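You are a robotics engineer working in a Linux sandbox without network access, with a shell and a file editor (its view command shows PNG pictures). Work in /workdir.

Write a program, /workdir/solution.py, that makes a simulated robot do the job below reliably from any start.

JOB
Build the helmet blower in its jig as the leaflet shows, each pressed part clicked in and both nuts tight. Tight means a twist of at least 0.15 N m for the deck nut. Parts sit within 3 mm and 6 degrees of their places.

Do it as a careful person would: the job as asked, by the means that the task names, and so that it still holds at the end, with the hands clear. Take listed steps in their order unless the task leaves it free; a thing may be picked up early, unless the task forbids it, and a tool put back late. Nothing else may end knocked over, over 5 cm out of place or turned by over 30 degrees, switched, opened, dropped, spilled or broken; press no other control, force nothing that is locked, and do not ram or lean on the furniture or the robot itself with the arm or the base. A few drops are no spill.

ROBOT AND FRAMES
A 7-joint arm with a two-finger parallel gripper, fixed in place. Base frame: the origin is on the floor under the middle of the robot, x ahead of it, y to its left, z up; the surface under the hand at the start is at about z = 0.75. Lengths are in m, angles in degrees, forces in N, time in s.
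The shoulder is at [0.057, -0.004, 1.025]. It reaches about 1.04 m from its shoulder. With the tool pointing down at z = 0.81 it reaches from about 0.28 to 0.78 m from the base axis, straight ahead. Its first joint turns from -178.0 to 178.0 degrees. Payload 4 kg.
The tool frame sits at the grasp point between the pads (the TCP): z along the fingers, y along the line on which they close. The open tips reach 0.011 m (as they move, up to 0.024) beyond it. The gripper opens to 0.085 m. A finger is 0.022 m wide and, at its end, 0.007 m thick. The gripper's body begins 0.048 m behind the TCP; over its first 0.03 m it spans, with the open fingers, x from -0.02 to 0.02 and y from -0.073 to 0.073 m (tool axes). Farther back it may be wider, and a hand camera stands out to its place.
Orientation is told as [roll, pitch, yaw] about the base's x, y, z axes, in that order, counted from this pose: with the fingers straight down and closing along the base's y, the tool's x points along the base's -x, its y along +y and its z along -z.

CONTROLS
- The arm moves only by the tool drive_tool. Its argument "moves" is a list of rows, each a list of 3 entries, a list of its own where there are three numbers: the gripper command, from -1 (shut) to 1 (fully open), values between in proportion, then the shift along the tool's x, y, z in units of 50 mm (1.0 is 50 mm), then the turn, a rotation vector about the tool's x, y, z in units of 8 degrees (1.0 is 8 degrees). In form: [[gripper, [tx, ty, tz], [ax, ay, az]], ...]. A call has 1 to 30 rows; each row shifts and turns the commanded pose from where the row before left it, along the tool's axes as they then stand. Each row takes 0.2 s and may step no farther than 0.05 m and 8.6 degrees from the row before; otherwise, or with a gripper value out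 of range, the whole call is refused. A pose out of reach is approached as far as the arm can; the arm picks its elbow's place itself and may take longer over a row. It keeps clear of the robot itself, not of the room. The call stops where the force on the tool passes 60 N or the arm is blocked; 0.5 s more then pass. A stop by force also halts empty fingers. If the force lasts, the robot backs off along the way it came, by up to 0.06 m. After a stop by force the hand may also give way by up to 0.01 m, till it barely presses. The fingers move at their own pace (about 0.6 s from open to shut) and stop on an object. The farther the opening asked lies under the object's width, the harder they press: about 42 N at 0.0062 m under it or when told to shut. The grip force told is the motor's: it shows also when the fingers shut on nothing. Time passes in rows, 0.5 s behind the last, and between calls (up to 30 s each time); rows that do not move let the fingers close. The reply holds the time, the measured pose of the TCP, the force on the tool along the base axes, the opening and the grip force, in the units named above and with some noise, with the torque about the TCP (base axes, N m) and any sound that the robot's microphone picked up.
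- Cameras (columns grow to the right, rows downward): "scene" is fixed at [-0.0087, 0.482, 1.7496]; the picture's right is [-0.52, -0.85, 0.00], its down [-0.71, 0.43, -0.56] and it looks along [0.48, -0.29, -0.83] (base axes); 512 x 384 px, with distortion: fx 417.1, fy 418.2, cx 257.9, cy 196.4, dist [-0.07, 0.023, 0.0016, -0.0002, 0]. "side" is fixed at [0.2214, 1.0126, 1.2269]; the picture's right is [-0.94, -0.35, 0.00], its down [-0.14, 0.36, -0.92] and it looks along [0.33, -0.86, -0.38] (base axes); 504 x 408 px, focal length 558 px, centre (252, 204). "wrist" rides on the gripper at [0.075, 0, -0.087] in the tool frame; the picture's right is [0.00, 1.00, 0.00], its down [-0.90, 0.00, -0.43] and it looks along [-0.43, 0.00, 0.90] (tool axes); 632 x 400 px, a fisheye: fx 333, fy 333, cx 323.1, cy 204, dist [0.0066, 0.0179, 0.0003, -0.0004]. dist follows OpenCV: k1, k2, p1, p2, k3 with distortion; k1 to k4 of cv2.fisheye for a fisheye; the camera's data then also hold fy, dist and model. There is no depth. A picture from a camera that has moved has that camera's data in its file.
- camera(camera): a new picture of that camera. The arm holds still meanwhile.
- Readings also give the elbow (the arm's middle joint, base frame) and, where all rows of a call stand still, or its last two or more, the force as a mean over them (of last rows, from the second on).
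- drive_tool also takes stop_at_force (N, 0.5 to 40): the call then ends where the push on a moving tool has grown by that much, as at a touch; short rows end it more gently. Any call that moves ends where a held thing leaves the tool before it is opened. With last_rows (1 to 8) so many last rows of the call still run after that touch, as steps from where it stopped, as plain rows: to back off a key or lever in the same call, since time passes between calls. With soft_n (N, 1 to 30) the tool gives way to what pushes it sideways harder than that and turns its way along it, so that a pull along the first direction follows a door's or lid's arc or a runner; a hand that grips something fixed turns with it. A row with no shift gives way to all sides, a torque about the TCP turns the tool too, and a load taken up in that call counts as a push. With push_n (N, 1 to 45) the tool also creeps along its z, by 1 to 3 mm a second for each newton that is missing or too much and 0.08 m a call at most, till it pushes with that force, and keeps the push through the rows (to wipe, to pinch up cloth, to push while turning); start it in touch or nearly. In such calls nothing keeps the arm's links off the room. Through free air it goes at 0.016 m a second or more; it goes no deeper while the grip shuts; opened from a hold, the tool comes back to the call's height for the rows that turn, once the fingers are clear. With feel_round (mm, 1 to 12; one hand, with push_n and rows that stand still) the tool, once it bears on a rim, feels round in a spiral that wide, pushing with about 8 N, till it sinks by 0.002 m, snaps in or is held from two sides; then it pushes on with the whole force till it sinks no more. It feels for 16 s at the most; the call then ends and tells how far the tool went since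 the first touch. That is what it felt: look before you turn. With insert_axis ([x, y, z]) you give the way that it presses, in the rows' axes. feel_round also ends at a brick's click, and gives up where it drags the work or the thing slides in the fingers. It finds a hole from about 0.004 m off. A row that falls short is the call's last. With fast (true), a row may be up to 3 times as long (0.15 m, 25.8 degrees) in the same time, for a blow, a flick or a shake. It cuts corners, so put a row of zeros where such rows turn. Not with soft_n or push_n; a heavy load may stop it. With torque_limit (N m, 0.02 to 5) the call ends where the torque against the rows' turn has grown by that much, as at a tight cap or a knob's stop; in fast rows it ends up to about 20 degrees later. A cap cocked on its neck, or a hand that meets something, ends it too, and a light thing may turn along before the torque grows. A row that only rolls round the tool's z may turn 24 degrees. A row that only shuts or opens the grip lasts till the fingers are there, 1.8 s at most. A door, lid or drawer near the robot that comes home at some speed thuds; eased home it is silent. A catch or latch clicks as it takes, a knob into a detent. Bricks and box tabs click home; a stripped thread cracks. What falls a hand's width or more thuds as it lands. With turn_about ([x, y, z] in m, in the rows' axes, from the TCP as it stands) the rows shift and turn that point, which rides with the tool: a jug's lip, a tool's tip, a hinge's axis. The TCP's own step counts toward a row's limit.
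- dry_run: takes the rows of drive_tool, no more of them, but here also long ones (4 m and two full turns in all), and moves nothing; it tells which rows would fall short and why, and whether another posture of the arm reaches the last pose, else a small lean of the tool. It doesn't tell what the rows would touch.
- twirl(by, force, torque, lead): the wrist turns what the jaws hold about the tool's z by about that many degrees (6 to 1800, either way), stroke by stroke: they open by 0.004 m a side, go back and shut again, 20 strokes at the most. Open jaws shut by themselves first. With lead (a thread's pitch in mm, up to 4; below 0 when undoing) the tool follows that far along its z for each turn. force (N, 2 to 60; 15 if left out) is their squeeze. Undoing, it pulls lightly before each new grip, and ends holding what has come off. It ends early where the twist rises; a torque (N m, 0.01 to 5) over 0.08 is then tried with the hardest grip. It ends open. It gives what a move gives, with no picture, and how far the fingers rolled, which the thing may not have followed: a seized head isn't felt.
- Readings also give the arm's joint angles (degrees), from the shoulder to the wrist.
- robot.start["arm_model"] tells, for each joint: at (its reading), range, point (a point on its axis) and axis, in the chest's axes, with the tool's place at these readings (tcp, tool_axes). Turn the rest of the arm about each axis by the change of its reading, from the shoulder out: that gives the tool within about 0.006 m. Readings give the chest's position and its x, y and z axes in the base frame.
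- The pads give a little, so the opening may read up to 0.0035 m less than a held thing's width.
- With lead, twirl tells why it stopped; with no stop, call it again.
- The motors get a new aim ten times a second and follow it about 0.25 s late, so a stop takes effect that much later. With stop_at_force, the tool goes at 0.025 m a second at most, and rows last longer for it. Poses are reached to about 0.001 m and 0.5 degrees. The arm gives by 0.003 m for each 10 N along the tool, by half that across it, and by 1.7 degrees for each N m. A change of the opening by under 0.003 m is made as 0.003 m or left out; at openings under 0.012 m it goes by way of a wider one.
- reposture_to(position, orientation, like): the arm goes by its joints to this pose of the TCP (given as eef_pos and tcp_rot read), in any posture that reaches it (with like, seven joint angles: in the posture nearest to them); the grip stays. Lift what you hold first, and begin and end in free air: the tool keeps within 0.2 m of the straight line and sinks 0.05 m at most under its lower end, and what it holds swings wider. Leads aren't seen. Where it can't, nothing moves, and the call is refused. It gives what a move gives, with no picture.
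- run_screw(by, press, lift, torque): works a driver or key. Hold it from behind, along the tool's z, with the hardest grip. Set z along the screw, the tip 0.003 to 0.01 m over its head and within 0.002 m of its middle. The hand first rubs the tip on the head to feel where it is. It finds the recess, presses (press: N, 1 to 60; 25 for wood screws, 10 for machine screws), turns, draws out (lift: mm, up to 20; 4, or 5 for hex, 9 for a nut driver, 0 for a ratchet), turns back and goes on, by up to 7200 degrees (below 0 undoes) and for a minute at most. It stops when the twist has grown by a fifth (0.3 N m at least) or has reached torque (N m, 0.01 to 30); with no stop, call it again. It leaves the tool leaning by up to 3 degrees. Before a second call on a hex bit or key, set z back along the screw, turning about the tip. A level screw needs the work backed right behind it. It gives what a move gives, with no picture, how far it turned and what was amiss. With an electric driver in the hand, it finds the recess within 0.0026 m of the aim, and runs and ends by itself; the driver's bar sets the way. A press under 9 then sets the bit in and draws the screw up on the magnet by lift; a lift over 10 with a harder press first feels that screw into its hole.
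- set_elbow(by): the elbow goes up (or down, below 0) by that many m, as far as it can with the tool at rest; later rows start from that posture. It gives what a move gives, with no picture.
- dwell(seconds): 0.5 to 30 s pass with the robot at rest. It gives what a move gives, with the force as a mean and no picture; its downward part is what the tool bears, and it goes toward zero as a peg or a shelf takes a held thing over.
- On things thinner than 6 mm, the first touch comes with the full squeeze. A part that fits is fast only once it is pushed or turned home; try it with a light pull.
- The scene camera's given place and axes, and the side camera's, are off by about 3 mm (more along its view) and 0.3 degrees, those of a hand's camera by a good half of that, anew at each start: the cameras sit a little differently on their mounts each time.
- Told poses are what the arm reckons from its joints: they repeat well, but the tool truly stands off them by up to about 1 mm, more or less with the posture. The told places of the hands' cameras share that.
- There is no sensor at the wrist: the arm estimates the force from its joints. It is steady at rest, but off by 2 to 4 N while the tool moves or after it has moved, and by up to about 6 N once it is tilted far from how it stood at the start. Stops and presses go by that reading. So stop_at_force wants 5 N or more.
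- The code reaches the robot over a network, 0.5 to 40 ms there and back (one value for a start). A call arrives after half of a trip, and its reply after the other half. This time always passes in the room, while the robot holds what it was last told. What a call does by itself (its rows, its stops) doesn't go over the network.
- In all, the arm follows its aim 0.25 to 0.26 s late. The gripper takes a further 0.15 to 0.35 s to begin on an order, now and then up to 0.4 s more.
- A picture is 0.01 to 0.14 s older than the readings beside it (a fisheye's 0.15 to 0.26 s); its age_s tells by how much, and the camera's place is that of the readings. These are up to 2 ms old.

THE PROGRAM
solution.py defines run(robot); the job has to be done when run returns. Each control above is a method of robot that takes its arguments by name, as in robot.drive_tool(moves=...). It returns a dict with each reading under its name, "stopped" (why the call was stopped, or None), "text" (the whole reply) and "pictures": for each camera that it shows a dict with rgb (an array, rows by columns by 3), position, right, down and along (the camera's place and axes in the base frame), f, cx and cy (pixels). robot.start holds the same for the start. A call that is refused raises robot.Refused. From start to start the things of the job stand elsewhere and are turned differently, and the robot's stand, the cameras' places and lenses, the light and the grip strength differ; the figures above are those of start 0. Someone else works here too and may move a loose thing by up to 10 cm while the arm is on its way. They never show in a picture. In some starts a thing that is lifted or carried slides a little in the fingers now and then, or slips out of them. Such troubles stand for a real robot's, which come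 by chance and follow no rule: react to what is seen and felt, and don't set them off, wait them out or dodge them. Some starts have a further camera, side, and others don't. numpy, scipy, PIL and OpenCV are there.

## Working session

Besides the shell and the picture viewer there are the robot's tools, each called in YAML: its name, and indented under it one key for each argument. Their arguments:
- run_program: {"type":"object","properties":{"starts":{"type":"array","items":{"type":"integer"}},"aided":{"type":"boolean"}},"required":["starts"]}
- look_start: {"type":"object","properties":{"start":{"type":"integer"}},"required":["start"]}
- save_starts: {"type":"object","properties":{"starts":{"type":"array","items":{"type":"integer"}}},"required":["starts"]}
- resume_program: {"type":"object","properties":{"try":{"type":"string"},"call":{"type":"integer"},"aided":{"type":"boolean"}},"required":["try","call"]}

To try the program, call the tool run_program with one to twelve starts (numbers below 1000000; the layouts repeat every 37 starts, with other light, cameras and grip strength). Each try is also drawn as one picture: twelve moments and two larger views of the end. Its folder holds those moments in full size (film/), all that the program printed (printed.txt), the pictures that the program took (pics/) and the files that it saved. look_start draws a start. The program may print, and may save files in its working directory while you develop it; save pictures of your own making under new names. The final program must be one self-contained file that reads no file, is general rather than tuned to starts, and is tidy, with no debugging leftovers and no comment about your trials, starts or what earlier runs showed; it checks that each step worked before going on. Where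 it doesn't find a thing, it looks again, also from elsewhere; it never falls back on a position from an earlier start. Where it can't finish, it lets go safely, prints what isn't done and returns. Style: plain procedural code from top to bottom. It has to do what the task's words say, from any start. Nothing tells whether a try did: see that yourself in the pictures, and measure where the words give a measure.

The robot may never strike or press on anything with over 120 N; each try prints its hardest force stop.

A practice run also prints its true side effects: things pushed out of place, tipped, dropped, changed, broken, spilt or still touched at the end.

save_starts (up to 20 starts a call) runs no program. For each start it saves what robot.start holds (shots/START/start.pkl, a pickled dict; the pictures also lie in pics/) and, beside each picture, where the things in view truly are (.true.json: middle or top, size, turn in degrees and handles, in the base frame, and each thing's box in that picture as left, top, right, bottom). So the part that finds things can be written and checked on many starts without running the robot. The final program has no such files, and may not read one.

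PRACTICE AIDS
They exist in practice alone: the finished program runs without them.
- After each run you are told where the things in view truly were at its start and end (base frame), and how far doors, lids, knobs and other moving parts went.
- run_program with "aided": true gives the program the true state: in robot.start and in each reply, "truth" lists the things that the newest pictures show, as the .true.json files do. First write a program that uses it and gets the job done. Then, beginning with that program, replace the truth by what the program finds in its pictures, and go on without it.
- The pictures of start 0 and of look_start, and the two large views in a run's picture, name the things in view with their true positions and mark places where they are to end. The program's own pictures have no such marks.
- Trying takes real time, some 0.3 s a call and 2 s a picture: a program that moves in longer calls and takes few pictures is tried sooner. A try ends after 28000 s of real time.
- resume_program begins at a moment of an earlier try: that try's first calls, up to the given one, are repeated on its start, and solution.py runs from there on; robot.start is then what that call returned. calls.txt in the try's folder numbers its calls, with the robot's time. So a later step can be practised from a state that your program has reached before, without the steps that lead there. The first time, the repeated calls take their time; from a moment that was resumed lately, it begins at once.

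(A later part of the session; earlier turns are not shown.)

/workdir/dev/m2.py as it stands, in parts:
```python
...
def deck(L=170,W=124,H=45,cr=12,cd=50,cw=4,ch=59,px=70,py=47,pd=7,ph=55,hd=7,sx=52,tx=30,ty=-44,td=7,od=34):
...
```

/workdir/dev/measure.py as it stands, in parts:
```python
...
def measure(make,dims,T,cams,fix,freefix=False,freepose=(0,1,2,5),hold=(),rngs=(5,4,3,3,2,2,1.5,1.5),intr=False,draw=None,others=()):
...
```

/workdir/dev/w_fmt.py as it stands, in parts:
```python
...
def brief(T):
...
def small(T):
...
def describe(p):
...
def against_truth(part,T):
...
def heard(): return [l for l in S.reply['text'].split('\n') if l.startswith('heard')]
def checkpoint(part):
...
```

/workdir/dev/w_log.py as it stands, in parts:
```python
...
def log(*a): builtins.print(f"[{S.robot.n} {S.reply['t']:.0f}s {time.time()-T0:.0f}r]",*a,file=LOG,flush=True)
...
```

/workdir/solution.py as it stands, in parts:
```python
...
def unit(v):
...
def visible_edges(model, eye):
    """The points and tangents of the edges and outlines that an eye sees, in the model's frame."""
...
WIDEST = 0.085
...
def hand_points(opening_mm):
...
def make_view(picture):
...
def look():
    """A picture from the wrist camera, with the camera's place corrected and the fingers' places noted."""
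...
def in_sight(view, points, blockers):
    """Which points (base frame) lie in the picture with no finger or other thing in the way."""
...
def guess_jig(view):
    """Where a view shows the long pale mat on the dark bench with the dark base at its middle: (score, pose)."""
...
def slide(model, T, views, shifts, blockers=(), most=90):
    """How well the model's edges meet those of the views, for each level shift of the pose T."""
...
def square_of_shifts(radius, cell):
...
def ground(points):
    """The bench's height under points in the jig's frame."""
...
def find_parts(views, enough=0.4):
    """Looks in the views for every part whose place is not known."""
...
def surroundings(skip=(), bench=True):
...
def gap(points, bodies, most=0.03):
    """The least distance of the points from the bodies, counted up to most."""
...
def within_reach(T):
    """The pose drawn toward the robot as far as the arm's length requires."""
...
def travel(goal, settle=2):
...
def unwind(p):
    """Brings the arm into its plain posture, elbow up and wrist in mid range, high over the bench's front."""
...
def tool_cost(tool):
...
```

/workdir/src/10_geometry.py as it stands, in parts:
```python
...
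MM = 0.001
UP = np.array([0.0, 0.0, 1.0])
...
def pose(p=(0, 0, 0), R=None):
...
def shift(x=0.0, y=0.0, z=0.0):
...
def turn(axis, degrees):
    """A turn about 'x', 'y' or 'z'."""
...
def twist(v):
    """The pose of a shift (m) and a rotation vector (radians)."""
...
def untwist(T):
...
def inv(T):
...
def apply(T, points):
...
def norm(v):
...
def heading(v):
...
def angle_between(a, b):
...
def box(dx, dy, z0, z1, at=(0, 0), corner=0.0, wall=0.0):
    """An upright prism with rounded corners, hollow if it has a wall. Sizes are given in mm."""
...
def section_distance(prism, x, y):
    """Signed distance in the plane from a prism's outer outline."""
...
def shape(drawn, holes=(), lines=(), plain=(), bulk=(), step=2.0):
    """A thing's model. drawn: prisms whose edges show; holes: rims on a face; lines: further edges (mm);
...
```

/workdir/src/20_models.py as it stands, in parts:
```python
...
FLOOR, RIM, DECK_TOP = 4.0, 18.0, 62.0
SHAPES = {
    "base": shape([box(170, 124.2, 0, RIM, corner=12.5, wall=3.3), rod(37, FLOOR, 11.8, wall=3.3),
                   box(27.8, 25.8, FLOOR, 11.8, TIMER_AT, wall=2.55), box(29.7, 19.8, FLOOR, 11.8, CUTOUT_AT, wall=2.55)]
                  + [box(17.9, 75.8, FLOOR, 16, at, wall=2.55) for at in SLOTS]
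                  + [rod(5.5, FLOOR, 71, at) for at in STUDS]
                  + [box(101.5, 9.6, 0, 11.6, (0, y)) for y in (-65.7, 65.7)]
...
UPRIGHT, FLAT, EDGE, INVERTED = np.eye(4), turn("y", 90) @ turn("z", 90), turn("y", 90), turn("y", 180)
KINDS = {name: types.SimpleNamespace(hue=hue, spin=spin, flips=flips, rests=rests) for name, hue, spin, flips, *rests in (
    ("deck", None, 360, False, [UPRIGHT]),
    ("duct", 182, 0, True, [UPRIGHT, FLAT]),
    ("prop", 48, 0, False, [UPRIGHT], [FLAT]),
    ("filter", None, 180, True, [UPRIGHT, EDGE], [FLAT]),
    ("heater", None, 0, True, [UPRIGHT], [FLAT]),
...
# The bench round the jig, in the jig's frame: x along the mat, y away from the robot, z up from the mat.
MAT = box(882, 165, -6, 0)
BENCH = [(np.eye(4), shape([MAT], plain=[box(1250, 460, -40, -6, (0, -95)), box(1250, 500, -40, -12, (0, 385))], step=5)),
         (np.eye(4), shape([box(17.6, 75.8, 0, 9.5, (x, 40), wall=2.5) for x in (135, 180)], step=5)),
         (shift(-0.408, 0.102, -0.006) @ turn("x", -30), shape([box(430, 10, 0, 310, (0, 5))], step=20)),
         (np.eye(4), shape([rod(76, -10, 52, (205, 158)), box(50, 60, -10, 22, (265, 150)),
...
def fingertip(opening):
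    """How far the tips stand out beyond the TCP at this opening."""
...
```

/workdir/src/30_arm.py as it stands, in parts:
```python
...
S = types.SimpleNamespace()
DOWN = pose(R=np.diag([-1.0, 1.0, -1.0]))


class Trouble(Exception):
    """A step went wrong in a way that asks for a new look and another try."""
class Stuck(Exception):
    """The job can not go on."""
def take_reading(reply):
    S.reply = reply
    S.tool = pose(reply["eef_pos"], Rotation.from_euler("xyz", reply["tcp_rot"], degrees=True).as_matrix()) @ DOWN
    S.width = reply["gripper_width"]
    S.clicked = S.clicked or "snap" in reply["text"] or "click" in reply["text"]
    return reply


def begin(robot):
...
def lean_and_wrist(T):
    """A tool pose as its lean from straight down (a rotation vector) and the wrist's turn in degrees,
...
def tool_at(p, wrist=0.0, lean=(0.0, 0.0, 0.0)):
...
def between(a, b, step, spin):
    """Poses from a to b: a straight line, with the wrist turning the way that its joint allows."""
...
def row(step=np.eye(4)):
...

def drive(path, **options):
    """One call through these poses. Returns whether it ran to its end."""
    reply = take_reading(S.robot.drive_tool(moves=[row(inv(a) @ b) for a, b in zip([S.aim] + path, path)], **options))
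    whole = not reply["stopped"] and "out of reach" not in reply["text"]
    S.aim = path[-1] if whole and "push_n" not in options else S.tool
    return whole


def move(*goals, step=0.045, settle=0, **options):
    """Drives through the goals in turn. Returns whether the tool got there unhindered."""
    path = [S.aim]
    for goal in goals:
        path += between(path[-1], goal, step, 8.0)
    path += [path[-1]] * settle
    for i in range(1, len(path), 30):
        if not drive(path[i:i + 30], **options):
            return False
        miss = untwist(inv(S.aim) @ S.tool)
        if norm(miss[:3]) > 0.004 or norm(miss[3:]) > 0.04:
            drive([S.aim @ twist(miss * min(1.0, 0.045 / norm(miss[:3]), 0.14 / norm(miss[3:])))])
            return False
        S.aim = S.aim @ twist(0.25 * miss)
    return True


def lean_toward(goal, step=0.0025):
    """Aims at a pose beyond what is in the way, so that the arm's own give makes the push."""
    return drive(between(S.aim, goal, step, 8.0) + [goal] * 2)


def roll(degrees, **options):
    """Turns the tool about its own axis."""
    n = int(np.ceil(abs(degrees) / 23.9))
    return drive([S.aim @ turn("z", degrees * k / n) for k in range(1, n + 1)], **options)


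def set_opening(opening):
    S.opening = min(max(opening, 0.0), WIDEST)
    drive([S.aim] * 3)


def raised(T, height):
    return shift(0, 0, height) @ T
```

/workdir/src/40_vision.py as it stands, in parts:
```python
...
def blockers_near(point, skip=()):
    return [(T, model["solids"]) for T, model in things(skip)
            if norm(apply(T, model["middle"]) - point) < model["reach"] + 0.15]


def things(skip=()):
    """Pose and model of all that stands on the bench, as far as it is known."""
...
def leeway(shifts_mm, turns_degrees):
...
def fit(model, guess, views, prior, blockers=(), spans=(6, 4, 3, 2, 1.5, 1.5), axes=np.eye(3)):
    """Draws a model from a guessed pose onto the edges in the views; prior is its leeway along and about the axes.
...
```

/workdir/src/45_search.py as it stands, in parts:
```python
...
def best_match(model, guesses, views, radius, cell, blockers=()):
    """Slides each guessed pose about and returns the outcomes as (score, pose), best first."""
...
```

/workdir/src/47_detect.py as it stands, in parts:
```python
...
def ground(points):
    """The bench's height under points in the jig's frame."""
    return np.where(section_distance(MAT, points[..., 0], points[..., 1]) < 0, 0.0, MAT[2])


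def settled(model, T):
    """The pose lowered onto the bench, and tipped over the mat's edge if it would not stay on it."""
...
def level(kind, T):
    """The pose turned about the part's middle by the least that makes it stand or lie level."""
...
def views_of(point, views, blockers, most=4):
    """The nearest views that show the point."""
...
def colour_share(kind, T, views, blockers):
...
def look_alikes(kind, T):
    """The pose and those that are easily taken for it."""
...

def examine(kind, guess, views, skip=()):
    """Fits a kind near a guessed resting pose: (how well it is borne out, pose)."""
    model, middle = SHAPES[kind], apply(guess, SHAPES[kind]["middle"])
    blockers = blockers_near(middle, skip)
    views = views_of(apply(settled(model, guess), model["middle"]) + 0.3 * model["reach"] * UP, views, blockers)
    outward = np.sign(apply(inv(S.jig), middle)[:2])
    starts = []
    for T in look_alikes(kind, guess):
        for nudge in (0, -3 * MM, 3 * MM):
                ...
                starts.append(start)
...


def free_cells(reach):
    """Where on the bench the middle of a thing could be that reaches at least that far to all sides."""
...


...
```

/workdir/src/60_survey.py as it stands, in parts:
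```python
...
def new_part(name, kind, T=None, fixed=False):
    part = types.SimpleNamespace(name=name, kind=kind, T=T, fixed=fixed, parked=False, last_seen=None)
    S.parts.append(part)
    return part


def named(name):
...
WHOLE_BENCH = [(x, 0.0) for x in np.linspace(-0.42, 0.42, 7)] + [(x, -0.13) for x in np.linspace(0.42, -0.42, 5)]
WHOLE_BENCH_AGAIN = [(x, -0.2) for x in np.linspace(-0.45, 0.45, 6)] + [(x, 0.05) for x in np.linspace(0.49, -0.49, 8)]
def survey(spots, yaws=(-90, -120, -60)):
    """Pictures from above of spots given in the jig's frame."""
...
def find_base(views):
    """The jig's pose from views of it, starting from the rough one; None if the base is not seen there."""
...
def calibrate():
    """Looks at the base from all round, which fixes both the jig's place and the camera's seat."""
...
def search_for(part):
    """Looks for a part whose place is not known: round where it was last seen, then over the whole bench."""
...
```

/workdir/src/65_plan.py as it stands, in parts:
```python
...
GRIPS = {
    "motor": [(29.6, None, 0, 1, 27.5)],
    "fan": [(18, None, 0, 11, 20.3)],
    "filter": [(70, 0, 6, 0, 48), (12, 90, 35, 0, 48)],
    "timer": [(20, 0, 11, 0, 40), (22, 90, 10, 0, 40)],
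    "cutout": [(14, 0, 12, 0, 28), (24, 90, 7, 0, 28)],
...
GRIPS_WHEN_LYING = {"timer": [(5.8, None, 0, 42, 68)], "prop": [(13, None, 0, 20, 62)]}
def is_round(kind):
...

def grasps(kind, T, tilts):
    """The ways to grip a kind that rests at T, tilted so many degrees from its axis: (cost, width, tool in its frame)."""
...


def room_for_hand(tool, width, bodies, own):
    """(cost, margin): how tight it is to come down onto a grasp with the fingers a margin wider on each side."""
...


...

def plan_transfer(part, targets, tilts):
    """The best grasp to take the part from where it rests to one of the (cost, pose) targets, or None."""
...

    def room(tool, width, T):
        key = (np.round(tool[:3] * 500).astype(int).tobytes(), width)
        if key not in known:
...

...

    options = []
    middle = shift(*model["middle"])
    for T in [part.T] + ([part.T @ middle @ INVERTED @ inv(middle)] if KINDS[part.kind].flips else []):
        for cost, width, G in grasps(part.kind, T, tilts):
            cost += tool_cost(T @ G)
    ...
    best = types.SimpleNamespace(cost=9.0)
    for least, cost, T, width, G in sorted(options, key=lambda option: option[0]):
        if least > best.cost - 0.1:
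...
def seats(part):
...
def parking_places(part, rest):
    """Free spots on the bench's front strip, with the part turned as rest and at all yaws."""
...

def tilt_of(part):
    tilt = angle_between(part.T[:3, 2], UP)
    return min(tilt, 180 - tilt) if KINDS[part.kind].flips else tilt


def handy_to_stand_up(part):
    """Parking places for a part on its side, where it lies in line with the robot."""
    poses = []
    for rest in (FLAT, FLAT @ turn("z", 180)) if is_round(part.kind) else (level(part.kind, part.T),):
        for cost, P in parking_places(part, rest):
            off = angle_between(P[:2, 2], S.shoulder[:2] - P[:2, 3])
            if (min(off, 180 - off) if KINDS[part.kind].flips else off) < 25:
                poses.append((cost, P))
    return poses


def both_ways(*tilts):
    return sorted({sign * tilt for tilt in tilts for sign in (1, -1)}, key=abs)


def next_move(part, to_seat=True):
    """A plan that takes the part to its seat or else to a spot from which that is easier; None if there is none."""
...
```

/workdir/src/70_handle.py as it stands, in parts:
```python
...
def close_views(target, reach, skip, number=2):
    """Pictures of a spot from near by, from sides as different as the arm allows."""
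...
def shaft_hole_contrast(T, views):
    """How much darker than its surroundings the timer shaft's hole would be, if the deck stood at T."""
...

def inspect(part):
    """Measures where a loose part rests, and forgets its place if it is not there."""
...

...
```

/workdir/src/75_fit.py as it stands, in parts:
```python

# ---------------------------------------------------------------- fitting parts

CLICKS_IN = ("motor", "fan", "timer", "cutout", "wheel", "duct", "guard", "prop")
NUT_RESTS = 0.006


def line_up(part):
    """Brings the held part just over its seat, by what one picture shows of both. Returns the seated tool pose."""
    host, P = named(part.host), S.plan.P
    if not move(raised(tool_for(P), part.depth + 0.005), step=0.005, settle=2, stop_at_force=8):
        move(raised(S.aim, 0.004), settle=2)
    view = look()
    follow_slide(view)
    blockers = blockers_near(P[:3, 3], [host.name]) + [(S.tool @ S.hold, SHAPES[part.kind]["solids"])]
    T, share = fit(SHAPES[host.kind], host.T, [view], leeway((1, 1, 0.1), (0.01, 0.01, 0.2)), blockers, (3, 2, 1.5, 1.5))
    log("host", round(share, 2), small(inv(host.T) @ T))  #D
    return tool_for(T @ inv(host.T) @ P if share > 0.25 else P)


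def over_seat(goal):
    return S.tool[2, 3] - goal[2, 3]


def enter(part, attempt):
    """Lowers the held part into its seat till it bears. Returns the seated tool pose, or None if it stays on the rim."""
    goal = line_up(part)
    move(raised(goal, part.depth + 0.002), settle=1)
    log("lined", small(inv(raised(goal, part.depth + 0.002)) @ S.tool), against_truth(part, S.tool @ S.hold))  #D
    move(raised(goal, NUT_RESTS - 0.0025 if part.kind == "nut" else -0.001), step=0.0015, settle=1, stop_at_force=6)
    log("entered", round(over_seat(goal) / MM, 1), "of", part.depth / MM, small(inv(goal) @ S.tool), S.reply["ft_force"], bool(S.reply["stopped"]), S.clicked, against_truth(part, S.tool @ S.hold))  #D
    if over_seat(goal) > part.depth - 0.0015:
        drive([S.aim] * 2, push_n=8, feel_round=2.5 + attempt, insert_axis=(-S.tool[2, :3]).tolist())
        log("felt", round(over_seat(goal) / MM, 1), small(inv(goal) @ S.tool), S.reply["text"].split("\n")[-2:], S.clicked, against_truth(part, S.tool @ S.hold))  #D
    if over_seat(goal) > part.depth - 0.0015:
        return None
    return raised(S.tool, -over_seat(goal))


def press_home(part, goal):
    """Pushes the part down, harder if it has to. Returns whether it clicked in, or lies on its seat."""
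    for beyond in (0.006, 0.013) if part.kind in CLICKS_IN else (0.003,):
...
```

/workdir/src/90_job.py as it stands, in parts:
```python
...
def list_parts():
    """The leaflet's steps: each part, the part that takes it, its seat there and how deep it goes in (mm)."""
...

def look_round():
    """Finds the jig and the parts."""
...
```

```bash
cd /workdir && cp -r src src_011 && python3 - <<'EOF'
import re
def sub(path, old, new):
    s=open(path).read(); assert s.count(old)==1,(path,old,s.count(old)); open(path,'w').write(s.replace(old,new))
def between_marks(path, a, b, new):
    s=open(path).read(); i=s.index(a); j=s.index(b,i) if b else len(s); open(path,'w').write(s[:i]+new+s[j:])

# ---- arm
p='src/30_arm.py'
sub(p,'DOWN = pose(R=np.diag([-1.0, 1.0, -1.0]))\n','DOWN = pose(R=np.diag([-1.0, 1.0, -1.0]))\nGIVE = 0.55 * MM  # how far the tool stays behind its aim for each newton that it pushes with\n')
sub(p,'''S.clicked = S.clicked or "snap" in reply["text"] or "click" in reply["text"]''','''S.clicked = S.clicked or any(line.startswith("heard") and ("snap" in line or "click" in line)
                                 for line in reply["text"].splitlines())''')
between_marks(p,'def drive(','def set_opening(','''def drive(path, **options):
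    """One call through these poses. Returns whether it ran to its end."""
    reply = take_reading(S.robot.drive_tool(moves=[row(inv(a) @ b) for a, b in zip([S.aim] + path, path)], **options))
    whole = not reply["stopped"] and "out of reach" not in reply["text"]
    if not whole:
        S.aim = S.tool
    elif "push_n" in options:
        S.aim = raised(S.tool, -GIVE * options["push_n"])
    else:
        S.aim = path[-1]
    return whole


def path_through(goals, step):
    path = [S.aim]
    for goal in goals:
        path += between(path[-1], goal, step, 8.0)
    return path[1:]


def on_aim():
    miss = untwist(inv(S.aim) @ S.tool)
    return norm(miss[:3]) < 0.0015 and norm(miss[3:]) < np.radians(0.9)


def move(*goals, step=0.045, settle=0):
    """Drives through the goals in turn, in free air. Returns whether the tool got there."""
    for _ in range(3):
        path = path_through(goals, step) + [goals[-1]] * settle
        if not all(drive(path[i:i + 30]) for i in range(0, len(path), 30)):
            return False
        if not on_aim():
            drive([S.aim] * 2)
        if on_aim():
            S.aim = S.aim @ twist(0.25 * untwist(inv(S.aim) @ S.tool))
            return True
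        log("miss", small(inv(S.aim) @ S.tool), S.reply["ft_force"])  #D
        S.aim, goals = S.tool, goals[-1:]
        if norm(S.reply["ft_force"]) > 9:
            break
    return False


def feel_toward(goal, force, step=0.0015):
    """Goes slowly toward the goal till something pushes back with that force. Returns whether something did."""
    path = path_through([goal], step) + [goal]
    return not all(drive(path[i:i + 30], stop_at_force=force) for i in range(0, len(path), 30))


def push_down(force):
    """Aims under where the tool stands, so that the arm's own give makes about that push."""
    goal = raised(S.aim, S.tool[2, 3] - S.aim[2, 3] - GIVE * force)
    drive(path_through([goal], 0.003) + [goal] * 2)


def roll(degrees):
    """Turns the tool about its own axis."""
    n = max(1, int(np.ceil(abs(degrees) / 23.9)))
    return drive([S.aim @ turn("z", degrees * k / n) for k in range(1, n + 1)])


''')

# ---- vision: the filter stands hide things too
sub('src/40_vision.py','''    return [(T, model["solids"]) for T, model in things(skip)
            if norm''','''    return [(T, model["solids"]) for T, model in things(skip) + [(S.jig, FILTER_STANDS)]
            if norm''')
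p='src/20_models.py'
sub(p,'''         (np.eye(4), shape([box(17.6, 75.8, 0, 9.5, (x, 40), wall=2.5) for x in (135, 180)], step=5)),
''','''         (np.eye(4), FILTER_STANDS),
''')
sub(p,'MAT = box(882, 165, -6, 0)\n','MAT, BLOWER = box(882, 165, -6, 0), box(162, 116, 0, DECK_TOP, corner=9)\nFILTER_STANDS = shape([box(17.6, 75.8, 0, 9.5, (x, 40), wall=2.5) for x in (135, 180)], step=5)\n')

# ---- detect
p='src/47_detect.py'
sub(p,'''    """The bench's height under points in the jig's frame."""
    return np.where(section_distance(MAT, points[..., 0], points[..., 1]) < 0, 0.0, MAT[2])
''','''    """The height of the table, the mat or the blower under points in the jig's frame."""
    over = [section_distance(prism, points[..., 0], points[..., 1]) < 0 for prism in (BLOWER, MAT)]
    return np.select(over, [(DECK_TOP if named("deck").fixed else FLOOR) * MM, 0.0], MAT[2])
''')
between_marks(p,'def examine(','def free_cells(','''def ways_to_rest(model, T):
    """How a thing could rest about where T puts it: by the mat's edge on the mat, beside it or across the edge."""
    outward = np.sign(apply(inv(S.jig) @ T, model["middle"])[:2])
    rests = []
    for nudge in (0, -3 * MM, 3 * MM):
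        move_by = S.jig[:3, :2] @ (nudge * outward)
        rest = shift(*-move_by) @ settled(model, shift(*move_by) @ T)
        if all(norm(untwist(inv(rest) @ other) * [100, 100, 100, 2, 2, 2]) > 0.2 for other in rests):
            rests.append(rest)
    return rests


def examine(kind, guess, views):
    """Fits a kind near a guessed resting pose: (how well it is borne out, pose)."""
    model = SHAPES[kind]
    blockers = blockers_near(apply(guess, model["middle"]))
    views = views_of(apply(settled(model, guess), model["middle"]) + 0.3 * model["reach"] * UP, views, blockers)
    best = (0.0, guess)
    for start in [rest for T in look_alikes(kind, guess) for rest in ways_to_rest(model, T)]:
        start = best_match(model, [start], views, 3 * MM, 0.75 * MM, blockers)[0][1]
        T, share = fit(model, start, views, leeway((4, 4, 1.5), (4, 4, 8)), blockers, (4, 3, 2, 1.5))
        best = max(best, (share, T), key=lambda item: item[0])
    return best[0] * min(1.0, colour_share(kind, best[1], views, blockers) / 0.5), best[1]


''')

# ---- survey
p='src/60_survey.py'
sub(p,'''    part = types.SimpleNamespace(name=name, kind=kind, T=T, fixed=fixed, parked=False, last_seen=None)
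''','''    part = types.SimpleNamespace(name=name, kind=kind, T=T, fixed=fixed, seated=False, parked=False, last_seen=None,
                                 wrong_way_up=False, missed=False, faint=False)
''')

# ---- planner
p='src/65_plan.py'
between_marks(p,'def grasps(','def room_for_hand(','''def grasps(kind, T, tilts, fine):
    """The ways to grip a kind that rests at T, tilted so many degrees from its axis: (cost, width, tool in its frame).
    With fine there are more of them, also off the middle of the pads."""
    first_yaw = heading(np.cross(T[2, :3], UP)) - 90 if abs(T[2, 2]) < 0.998 else 0.0
    all_round = first_yaw + np.arange(0, 360, 10 if fine else 15)
    for width, yaw, breadth, z0, z1 in GRIPS[kind] + (GRIPS_WHEN_LYING.get(kind, []) if abs(T[2, 2]) < 0.7 else []):
        across, up = np.meshgrid(np.linspace(-breadth, breadth, 15 if breadth else 1), np.linspace(z0, z1, 25))
        face = np.c_[across.ravel(), 0 * up.ravel(), up.ravel()] * MM
        tip = fingertip(width * MM)
        for tilt, aside in itertools.product(tilts, (0, -4, 4, -7, 7) if fine else (0,)):
            yaws = [a for a in (all_round if yaw is None else (yaw, yaw + 180))
                    if abs((T @ turn("z", a))[2, 1]) < 0.55 and (T @ turn("z", a) @ turn("y", tilt))[2, 2] > 0.33]
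            heights = np.linspace(z0, z1, 3 + min(int((z1 - z0) / 5), 7))[::1 if abs(tilt) <= 90 else -1]
            if tilt % 180 == 0:
                places = [(heights[-1], bite) for bite in (5, 6.5, 8, 9.5, 11, 13, 16, 20, 25, 30) if bite < z1 - z0 + 10]
            else:
                places = itertools.product(heights[1:], (0, 2.5, 5, 8, 12))
            for height, bite in places if yaws else []:
                G = shift(0, 0, height * MM) @ turn("y", tilt) @ DOWN @ shift(aside * MM, 0, bite * MM - tip)
                on_pad = apply(inv(G), face)
                on_pad = on_pad[(np.abs(on_pad[:, 0]) < 10 * MM) & (on_pad[:, 2] < tip - 0.5 * MM) & (on_pad[:, 2] > tip - 0.036)]
                lever = norm(on_pad.std(0)) if len(on_pad) > 3 else 0.0
                if lever > 1.1 * MM and on_pad[:, 2].min() < tip - 3.5 * MM:
                    cost = 4 * MM / lever + min(abs(tilt), 180 - abs(tilt)) / 90 + abs(aside) / 10 + 2 * (width < 10)
                    for a in yaws:
                        yield cost + 3 * abs((T @ turn("z", a))[2, 1]), width * MM, turn("z", a) @ G


''')
sub(p,'def plan_transfer(part, targets, tilts):','''def either_way_up(part):
    return KINDS[part.kind].flips and not part.wrong_way_up


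def turned_over(kind, T):
    middle = shift(*SHAPES[kind]["middle"])
    return T @ middle @ INVERTED @ inv(middle)


def plan_transfer(part, targets, tilts, fine):''')
sub(p,'np.round(tool[:3] * 500)','np.round(tool[:3] * 2000)')
sub(p,'''    middle = shift(*model["middle"])
    for T in [part.T] + ([part.T @ middle @ INVERTED @ inv(middle)] if KINDS[part.kind].flips else []):
        for cost, width, G in grasps(part.kind, T, tilts):''','''    for T in [part.T, turned_over(part.kind, part.T)][:1 + either_way_up(part)]:
        for cost, width, G in grasps(part.kind, T, tilts, fine):''')
sub(p,"sorted(options, key=lambda option: option[0]):","sorted(options, key=lambda option: option[0])[:6000]:")
between_marks(p,'def tilt_of(','def both_ways(','''def tilt_of(part):
    tilt = angle_between(part.T[:3, 2], UP)
    return min(tilt, 180 - tilt) if either_way_up(part) else tilt


def handy_to_stand_up(part):
    """Parking places where the part lies on its side, in line with the robot."""
    if is_round(part.kind):
        rests = [FLAT, FLAT @ turn("z", 180)]
    else:
        rests = [level(part.kind, part.T)] if tilt_of(part) < 135 else [FLAT, EDGE]
    poses = []
    for rest in rests:
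        for cost, P in parking_places(part, rest):
            off = angle_between(P[:2, 2], S.shoulder[:2] - P[:2, 3])
            if (min(off, 180 - off) if either_way_up(part) else off) < 25:
                poses.append((cost, P))
    return poses


''')
between_marks(p,'def next_move(',None,'''def next_move(part, to_seat=True, fine=False):
    """A plan that takes the part to its seat or else to a spot from which that is easier; None if there is none."""
    tilt, ways = tilt_of(part), []
    if tilt < 4 and to_seat:
        ways += [(True, seats(part), [0]), (True, seats(part), both_ways(11, 22))]
    if tilt < 45:
        ways += [(False, parking_places(part, UPRIGHT), both_ways(0, 11, 22, 33) + both_ways(6, 16) * fine)]
    elif tilt < 135:
        ways += [(False, parking_places(part, UPRIGHT), both_ways(48, 55, 62, 69)),
                 (False, handy_to_stand_up(part), both_ways(90, 75, 105, 60, 120))]
    else:
        ways += [(False, handy_to_stand_up(part), both_ways(118, 125, 132, 139, 146)),
                 (False, parking_places(part, INVERTED), [180] + both_ways(169, 158))]
    plans = []
    for home, targets, tilts in ways:
        plan = plan_transfer(part, targets, tilts, fine)
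        if plan:
            plan.home = home
            if plan.cost < 4.8 or part.parked:
                return plan
            plans.append((plan.cost + len(plans), plan))
    return min(plans, key=lambda item: item[0])[1] if plans else None
''')
EOF
grep -n "lean_toward\|stop_at_force\|roll(" src/*.py
```

```text
src/30_arm.py:140:    return not all(drive(path[i:i + 30], stop_at_force=force) for i in range(0, len(path), 30))
src/30_arm.py:149:def roll(degrees):
src/40_vision.py:179:        return np.roll(mean, (-round(dv / cell), -round(du / cell)), (0, 1))
src/40_vision.py:187:        rise_v, rise_u = (np.nan_to_num(np.clip((np.roll(flat, -1, a) - np.roll(flat, 1, a)) / 0.15, -1, 1)) for a in (0, 1))
src/70_handle.py:104:    if not move(grasp, step=0.005, settle=1, stop_at_force=8):
src/70_handle.py:172:    move(raised(goal, -1 * MM), step=0.002, settle=1, stop_at_force=7)
src/75_fit.py:12:    if not move(raised(tool_for(P), part.depth + 0.005), step=0.005, settle=2, stop_at_force=8):
src/75_fit.py:31:    move(raised(goal, NUT_RESTS - 0.0025 if part.kind == "nut" else -0.001), step=0.0015, settle=1, stop_at_force=6)
src/75_fit.py:45:            lean_toward(raised(goal, -beyond))
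src/75_fit.py:47:    lean_toward(raised(goal, over_seat(goal)), 0.01)
src/75_fit.py:92:            roll(lean_and_wrist(S.aim)[1] - 119)
src/75_fit.py:99:        free = roll(238, torque_limit=0.3)
src/75_fit.py:104:    roll(lean_and_wrist(S.aim)[1] - 40)
src/75_fit.py:109:        roll(5)
```

```bash
cd /workdir && sed -i 's/wrong_way_up/way_known/g' src/*.py && python3 - <<'EOF'
def sub(path, old, new):
    s=open(path).read(); assert s.count(old)==1,(path,old,s.count(old)); open(path,'w').write(s.replace(old,new))
def between_marks(path, a, b, new):
    s=open(path).read(); i=s.index(a); j=s.index(b,i) if b else len(s); open(path,'w').write(s[:i]+new+s[j:])
p='src/30_arm.py'
sub(p,'''    path = path_through([goal], step) + [goal]
    return not all(drive(path[i:i + 30], stop_at_force=force) for i in range(0, len(path), 30))
''','''    path, way = path_through([goal], step) + [goal], unit(goal[:3, 3] - S.aim[:3, 3])
    met = not all(drive(path[i:i + 30], stop_at_force=force) for i in range(0, len(path), 30))
    if "row's line" in S.reply["text"]:
        S.aim = shift(*way * (way @ (S.tool - goal)[:3, 3])) @ goal
    return met
''')
sub('src/60_survey.py','missed=False, faint=False)','missed=False, faint=False, turnovers=0, strokes=0)')
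p='src/70_handle.py'
between_marks(p,'def inspect(',None,'''def measure(kind, guess, views, blockers):
    """Fits a part near a guessed pose, resting on what is under it unless it clearly does not: (share, pose)."""
    model = SHAPES[kind]
    T, share = fit(model, guess, views, leeway(3, 5), blockers)
    skin, flat = apply(inv(S.jig) @ T, model["skin"]), level(kind, T)
    options = [(0.8 * share, raised(T, max(0.0, ground(skin).min() - skin[:, 2].min())))]
    for rest in ways_to_rest(model, flat):
        tipped = angle_between(rest[2, :3], flat[2, :3]) > 1
        prior = leeway((2, 2, 0.5), (2, 2, 3)) if tipped else leeway((2, 2, 0.01), (0.01, 0.01, 3))
        rest, share = fit(model, rest, views, prior, blockers, (3, 2, 1.5, 1.5))
        options.append((0.95 * share if tipped else share, rest))
    log("measure", *[f"{s:.2f}" + brief(T) for s, T in options])  #D
    return max(options, key=lambda item: item[0])


def check_neighbours(view, part):
    """Notes the other loose parts that the view should show and does not."""
    eye = view["T"][:3, 3]
    for other in loose_parts():
        model = SHAPES[other.kind]
        middle = apply(other.T, model["middle"])
        if other is not part and not other.faint and norm(middle - eye) < 0.33:
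            blockers = blockers_near(middle, [other.name])
            edges = apply(other.T, visible_edges(model, apply(inv(other.T), eye))[0])
            if in_sight(view, edges, blockers).mean() > 0.85:
                score = slide(model, other.T, [view], square_of_shifts(2 * MM, 1 * MM), blockers).max()
                other.missed = other.missed or score < 0.38
                if score < 0.38: log("MISSED", other.name, round(score, 2), brief(other.T), against_truth(other, other.T))  #D


def inspect(part):
    """Measures where a loose part rests, and forgets its place if it is not there."""
    model = SHAPES[part.kind]
    middle = apply(part.T, model["middle"])
    set_opening(0.06)
    views = close_views(middle, model["reach"], [part.name])
    blockers = blockers_near(middle, [part.name])
    guess = best_match(model, [part.T], views, 8 * MM, 0.75 * MM, blockers)[0][1]
    found = [measure(part.kind, T, views, blockers) for T in look_alikes(part.kind, guess)]
    share, T = max(found, key=lambda item: shaft_hole_contrast(item[1], views) if part.kind == "deck" else item[0])
    log("inspect", part.name, round(share, 2), brief(T), "moved", small(inv(part.T) @ T), against_truth(part, T))  #D
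    if share > 0.28 and colour_share(part.kind, T, views, blockers) > 0.3:
        part.faint = part.faint or (part.missed and norm(apply(T, model["middle"]) - middle) < 2 * MM)
        part.T, part.missed = T, False
    else:
        lose(part, middle)
    for view in views:
        check_neighbours(view, part)


def lose(part, spot):
    part.T, part.last_seen = None, spot
    part.parked = part.way_known = part.missed = False


def locate(part):
    """Makes sure of a loose part's place, searching for it where need be."""
    for _ in range(4):
        searched = part.T is None
        if searched:
            search_for(part)
        inspect(part)
        if part.T is not None:
            return
        if searched:
            S.mistaken.append((part.kind, part.last_seen))
    raise Stuck("the " + part.name + " can not be found")


def loose_parts():
    return [part for part in S.parts if not part.fixed and part.T is not None]


def missed_parts():
    return [part for part in loose_parts() if part.missed]


# ---------------------------------------------------------------- taking and putting down

def height_to_clear(part, tool):
    """How far the open hand has to rise from that pose for its tips to be over the part."""
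    tips = apply(tool, hand_points(round(S.opening / MM)))[:, 2].min()
    return max(apply(part.T, SHAPES[part.kind]["skin"])[:, 2].max() - tips, 0.005) + 0.01


def pick_up(part, plan):
    model, part.T = SHAPES[part.kind], plan.T
    S.opening = min(plan.width + 2 * plan.margin, WIDEST)
    hover = height_to_clear(part, part.T @ plan.G)
    travel(within_reach(raised(part.T @ plan.G, hover)), settle=3)
    view = look()
    T, share = fit(model, part.T, [view], leeway((2, 2, 0.05), (0.01, 0.01, 2)), blockers_near(part.T[:3, 3], [part.name]))
    moved = apply(T, model["middle"]) - apply(part.T, model["middle"])
    log("hover", round(share, 2), small(inv(part.T) @ T), against_truth(part, T))  #D
    if share < 0.22 or norm(moved) > 3 * MM:
        raise Trouble("the " + part.name + " is no longer where it was")
    check_neighbours(view, part)
    if missed_parts():
        raise Trouble("the " + missed_parts()[0].name + " is not seen where it was")
    part.T = shift(*moved) @ part.T if is_round(part.kind) else T
    grasp = part.T @ plan.G
    if not move(raised(grasp, hover - 0.005)) or feel_toward(grasp, 8, 0.005):
        raise Trouble("the fingers met something on the way down to the " + part.name)
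    set_opening(plan.width - 0.009)
    log("grip", round(S.width / MM, 2), "of", plan.width / MM, S.reply["grip_force"], small(inv(grasp) @ S.tool))  #D
    if not -0.0045 < S.width - plan.width < 0.0015:
        set_opening(plan.width + 2 * plan.margin)
        raise Trouble("the fingers did not close on the " + part.name + " as they should")
    off = apply(inv(S.tool), grasp[:3, 3])
    S.held, S.hold, S.plan, S.grip_width = part, shift(off[0], 0, off[2]) @ inv(plan.G), plan, S.width
    if not move(within_reach(raised(S.aim, 0.02)), step=0.008):
        raise Trouble("the " + part.name + " did not come up")


def still_held():
    return S.width > S.grip_width - 0.004


def check_hold():
    if not still_held():
        raise Trouble("the " + S.held.name + " slipped out of the fingers")


def tool_for(target):
    return target @ inv(S.hold)


def rise_over(part):
    move(within_reach(raised(S.aim, height_to_clear(part, S.tool) + 0.015)), step=0.012)


def let_go():
    part = S.held
    part.T, S.held = S.tool @ S.hold, None
    set_opening(S.plan.width + 2 * S.plan.end_margin)
    rise_over(part)


def put_down():
    part, goal = S.held, tool_for(S.plan.P)
    travel(raised(goal, 0.012))
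    check_hold()
    feel_toward(raised(goal, -0.003), 6, 0.002)
    log("put", round(over(goal) / MM, 1), S.reply["ft_force"], bool(S.reply["stopped"]), against_truth(part, S.plan.P))  #D
    let_go()
    part.T, part.parked = S.plan.P, True


def free_the_hand():
    """After a trouble: notes what the hand has lost, rises, and sets down what it still holds."""
    drive([S.aim] * 3)
    part = S.held
    if part is not None and not still_held():
        lose(part, S.tool[:3, 3])
        S.held = None
    move(within_reach(raised(S.aim, 0.03 if S.held else 0.06)), step=0.012)
    if S.held is not None:
        plan, bodies = S.plan, surroundings()
        places = [(cost + tool_cost(P @ plan.G), P) for cost, P in parking_places(part, plan.P)]
        roomy = (P for cost, P in sorted(places, key=lambda item: item[0]) if np.isfinite(cost)
                 and np.isfinite(room_for_hand(P @ plan.G, plan.width, bodies, (P, SHAPES[part.kind]))[0]))
        plan.P = next(roomy, plan.T)
        put_down()
''')
sub('src/30_arm.py','''def raised(T, height):
    return shift(0, 0, height) @ T
''','''def raised(T, height):
    return shift(0, 0, height) @ T


def over(T):
    """How much higher than that pose the tool stands."""
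    return S.tool[2, 3] - T[2, 3]
''')
sub('src/30_arm.py','goal = raised(S.aim, S.tool[2, 3] - S.aim[2, 3] - GIVE * force)','goal = raised(S.aim, over(S.aim) - GIVE * force)')
open('src/75_fit.py','w').write('''

# ---------------------------------------------------------------- fitting parts

CLICKS_IN = ("motor", "fan", "timer", "cutout", "wheel", "duct", "guard", "prop")
ONE_WAY_UP = ("cutout", "duct")  # look the same both ways up, but click in only one
# The opening with which the fingertips bear on each kind's top, and that top's height (mm).
TOPS = {"motor": (12, 28), "fan": (0, 21.5), "filter": (0, 47.7), "timer": (12, 39.8), "cutout": (0, 27.7), "deck": (43, 59),
        "nut": (0, 12), "wheel": (0, 13.7), "heater": (29, 30), "duct": (47, 90), "guard": (0, 36.5), "prop": (0, 85.2)}
NUT = 0.022


def line_up(part):
    """Brings the held part just over its seat, by a close look at what takes it. Returns the seated tool pose."""
    host, P = named(part.host), S.plan.P
    if feel_toward(raised(tool_for(P), part.depth + 0.006), 8, 0.005):
        move(raised(S.aim, 0.004))
    drive([S.aim] * 2)
    check_hold()
    blockers = blockers_near(P[:3, 3], [host.name]) + [(S.tool @ S.hold, SHAPES[part.kind]["solids"])]
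    T, share = fit(SHAPES[host.kind], host.T, [look()], leeway((1, 1, 0.1), (0.01, 0.01, 0.2)), blockers, (3, 2, 1.5, 1.5))
    log("host", round(share, 2), small(inv(host.T) @ T))  #D
    goal = tool_for(T @ inv(host.T) @ P if share > 0.25 else P)
    move(raised(goal, over(goal)), settle=1)
    return goal


def enter(part, attempt):
    """Lowers the held part into its seat and pushes it in as hard as the grip safely bears.
    Returns how far over the seat it then is."""
    goal = line_up(part)
    log("lined", small(inv(raised(goal, over(goal))) @ S.tool), against_truth(part, S.tool @ S.hold))  #D
    feel_toward(raised(goal, 0.002 if part.kind == "nut" else -0.002), 6)
    log("entered", round(over(goal) / MM, 1), "of", part.depth / MM, small(inv(goal) @ S.tool), S.reply["ft_force"], S.clicked, against_truth(part, S.tool @ S.hold))  #D
    if over(goal) > part.depth - 0.0015:
        push_down(8)
        log("leaned", round(over(goal) / MM, 1), S.reply["ft_force"], S.clicked)  #D
    if over(goal) > part.depth - 0.0015:
        push_down(0)
        drive([S.aim] * 2, push_n=8, feel_round=2.5 + attempt, insert_axis=(-S.tool[2, :3]).tolist())
        log("felt", round(over(goal) / MM, 1), small(inv(goal) @ S.tool), S.reply["text"].split("\\n")[-2:], S.clicked, against_truth(part, S.tool @ S.hold))  #D
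    before = np.inf
    while part.kind != "nut" and not S.clicked and -0.002 < over(goal) < before - 0.001:
        before = over(goal)
        push_down(17 if part.kind in CLICKS_IN else 8)
        log("pressed", 0, round(over(goal) / MM, 1), small(inv(goal) @ S.tool), S.reply["ft_force"], S.clicked, against_truth(part, S.tool @ S.hold))  #D
    push_down(0)
    check_hold()
    return over(goal)


def insert(part):
    """Puts the held part into its seat and lets go of it there. Returns how far over the seat it is."""
    travel(raised(tool_for(S.plan.P), part.approach))
    S.clicked = False
    for attempt in range(3):
        height = enter(part, attempt)
        if S.clicked or height < part.depth - 0.0017:
            part.seated = True
            let_go()
            part.T = raised(part.T, S.plan.P[2, 3] - part.T[2, 3])
            return height
        move(raised(S.aim, 0.008), step=0.004)
    raise Trouble("the " + part.name + " does not go in")


def poke(part, force):
    """Presses on a seated part's top with the fingertips. Returns how far the part then stands over its seat."""
    opening, top = np.array(TOPS[part.kind]) * MM
    set_opening(opening)
    spot, bodies = part.T[:3, 3] + (top + fingertip(opening)) * UP, surroundings([part.name])
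    points, now = hand_points(round(opening / MM)), lean_and_wrist(S.aim)[1]
    tools = [tool_at(spot, wrist) for wrist in sorted(range(-130, 131, 10), key=lambda wrist: abs(wrist - now))]
    goal = max(tools, key=lambda T: gap(apply(T, points), bodies, 0.006))
    travel(raised(goal, part.depth + 0.004))
    feel_toward(raised(goal, -GIVE * force - 0.008), force, 0.002)
    height = over(goal)
    log("poked", force, round(height / MM, 1), small(inv(goal) @ S.tool), S.reply["ft_force"], bool(S.reply["stopped"]), S.clicked, heard(), against_truth(part, part.T))  #D
    rise_over(part)
    return height


def press_home(part):
    """Presses a seated part till it clicks, if it is of that kind, and feels whether it sits as low as it should."""
    for force in (28, 40) if part.kind in CLICKS_IN else (10,):
        height = poke(part, force)
        if S.clicked:
            return
    if abs(height) > 0.003:
        part.seated = False
        raise Trouble("the " + part.name + " does not sit right")
    if part.kind in ONE_WAY_UP and part.turnovers < 2:
        part.T, part.turnovers = turned_over(part.kind, part.T), part.turnovers + 1
        part.seated, part.parked, part.way_known = False, False, True
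        raise Trouble("the " + part.name + " does not click in this way up")
    if part.kind in CLICKS_IN:
        print("The", part.name, "is down on its seat, but no click was heard.")


def grip_nut(part, wrist, squeeze):
    """Takes a new grip on a nut on its stud, from that turn of the wrist."""
    set_opening(NUT + 0.006)
    roll(lean_and_wrist(S.aim)[1] - wrist)
    tips = max(0.0055, 0.009 - 0.0006 * part.strokes)
    if not move(tool_at(part.T[:3, 3] + (tips + fingertip(NUT)) * UP, wrist), step=0.008, settle=1):
        raise Trouble("the hand can not get round the " + part.name)
    set_opening(NUT - squeeze)
    log("shut", part.strokes, round(S.width / MM, 1), S.reply["grip_force"], S.reply["ft_force"], against_truth(part, part.T))  #D
    if abs(S.width - NUT) > 0.004:
        part.seated = part.strokes > 0
        set_opening(NUT + 0.006)
        raise Trouble("the " + part.name + " is not between the fingers")


def withstands_twist():
    """Turns the gripped nut on a little. It is tight if its corners force the fingers apart instead of following them."""
    narrowest = S.width
    for _ in range(6):
        roll(12)
        narrowest = min(narrowest, S.width)
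        log("twist", round(S.width / MM, 2), S.reply["grip_force"], S.reply["wrist_torque"][2], heard())  #D
        if S.width > narrowest + 0.0008:
            return True
    return False


def screw_down(part):
    """Runs a nut that rests on its stud down, stroke by stroke, till it is tight and lies on the deck."""
    set_opening(NUT + 0.006)
    travel(tool_at(part.T[:3, 3] + (0.03 + fingertip(NUT)) * UP, 119))
    tight = False
    while not tight and part.strokes < 18:
        grip_nut(part, 119, 0.0035)
        drive([raised(S.aim, -0.001)])
        roll(238)
        part.strokes += 1
        if part.strokes >= 10:
            grip_nut(part, -40, 0.0055)
            tight = withstands_twist()
    set_opening(NUT + 0.006)
    rise_over(part)
    if not tight or abs(poke(part, 10)) > 0.003:
        raise Stuck("the " + part.name + " does not come tight on the deck")
''')
p='src/90_job.py'
between_marks(p,'def look_round(',None,'''def find_jig():
    """Finds the jig roughly from the fixed camera and then with the wrist camera. Returns the views of the bench."""
    picture = S.robot.start["pictures"]["scene"]
    for aside in (0.4, -0.5, 0.0):
        _, S.jig = guess_jig(make_view(picture))
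        unwind(apply(S.jig, (-0.25, 0, 0)))
        views = survey(WHOLE_BENCH)
        jig = find_base(views)
        if jig is not None:
            S.jig = jig
            return views
        unwind(np.array([0.1, aside, 0.0]))
        picture = S.robot.camera(camera="scene")["pictures"]["scene"]
    raise Stuck("the jig can not be found")


def look_round():
    """Finds the jig and the parts."""
    views = find_jig()
    base = new_part("base", "base", S.jig, fixed=True)
    calibrate()
    base.T = S.jig
    for view in views:
        view["T"] = view["told"] @ S.mount
    find_parts(views)
    if any(part.T is None for part in S.parts):
        find_parts(views + survey(WHOLE_BENCH_AGAIN, (-60, -120, -90)))
    log("not found", [p.name for p in S.parts if p.T is None])  #D


def take_nearest(part):
    """Of the loose parts of one kind, lets the one nearest to the robot stand for this step."""
    alike = [other for other in loose_parts() if other.kind == part.kind]
    if alike:
        other = min(alike, key=lambda item: norm(item.T[:2, 3] - S.shoulder[:2]))
        for key in ("T", "parked", "last_seen", "missed", "faint"):
            vars(part)[key], vars(other)[key] = vars(other)[key], vars(part)[key]


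def clear_a_neighbour(part):
    """Moves away one of the loose parts that stand nearest to this one."""
    skin = apply(part.T, SHAPES[part.kind]["skin"])
    near = [(gap(skin, [(other.T, SHAPES[other.kind])], 0.08), other) for other in loose_parts() if other is not part]
    for far, other in sorted(near, key=lambda item: item[0]):
        if far < 0.08 and not other.parked:
            locate(other)
            plan = next_move(other, to_seat=False) or next_move(other, to_seat=False, fine=True)
            log("plan neighbour", other.name, describe(plan))  #D
            if plan:
                pick_up(other, plan)
                put_down()
                return
    raise Stuck("the " + part.name + " can not be gripped where it is")


def transfer(part):
    """Takes a loose part to its seat, or a step toward that. Returns whether it is known to be home."""
    locate(part)
    for other in missed_parts():
        locate(other)
    plan = next_move(part) or next_move(part, fine=True)
    log("plan", part.name, describe(plan))  #D
    if plan is None:
        clear_a_neighbour(part)
        return False
    pick_up(part, plan)
    if not plan.home:
        put_down()
        return False
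    height = insert(part)
    return S.clicked or (part.kind not in CLICKS_IN and abs(height) < 0.0015)


def fit_part(part):
    take_nearest(part)
    hand_is_free = True
    for _ in range(20):
        try:
            if not hand_is_free:
                free_the_hand()
                hand_is_free = True
            if not part.seated:
                part.fixed = transfer(part)
            if part.seated and not part.fixed:
                (screw_down if part.kind == "nut" else press_home)(part)
                part.fixed = True
        except Trouble as trouble:
            print("Trying again:", trouble)
            log("TROUBLE", trouble, S.reply["stopped"])  #D
            hand_is_free = False
        if part.fixed:
            part.T = S.plan.P
            return
    raise Stuck("the " + part.name + " could not be fitted")


def build():
    for part in S.parts:
        if not part.fixed:
            checkpoint(part)  #D
            fit_part(part)


def run(robot):
    begin(robot)
    list_parts()
    try:
        look_round()
        build()
    except (Stuck, Trouble) as reason:
        print("Stopped:", reason)
        log("STUCK", reason)  #D
        print("Not done:", ", ".join(part.name for part in S.parts if not part.fixed))
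    move(within_reach(raised(S.aim, 0.1)))
    log("FINISHED", [p.name for p in S.parts if not p.fixed])  #D
''')
EOF
cat > dev/w_explore.py <<'EOF'
# dev: press everything to hear what clicks, go on after a stuck part
CLICKS_IN=CLICKS_IN+("filter","deck","heater")
ONE_WAY_UP=("cutout",)
EOF
cat > dev/w_goon.py <<'EOF'
# dev: go on after a stuck part
def build():
    for part in S.parts:
        if not part.fixed:
            checkpoint(part)
            try: fit_part(part)
            except Stuck as e:
                log('STUCK',e); builtins.print('STUCK',e)
                if part.name in ('deck',): raise
                free_the_hand()
                if part.T is None: part.last_seen=None
builtins_print=print
def print(*a): log('PRINT',*a)
EOF
python3 dev/build.py w_fmt.py w_log.py w_goon.py w_explore.py && python3 -m pyflakes solution.py 2>&1 | head
```

```text
1879 lines
python3.13: No module named pyflakes
```

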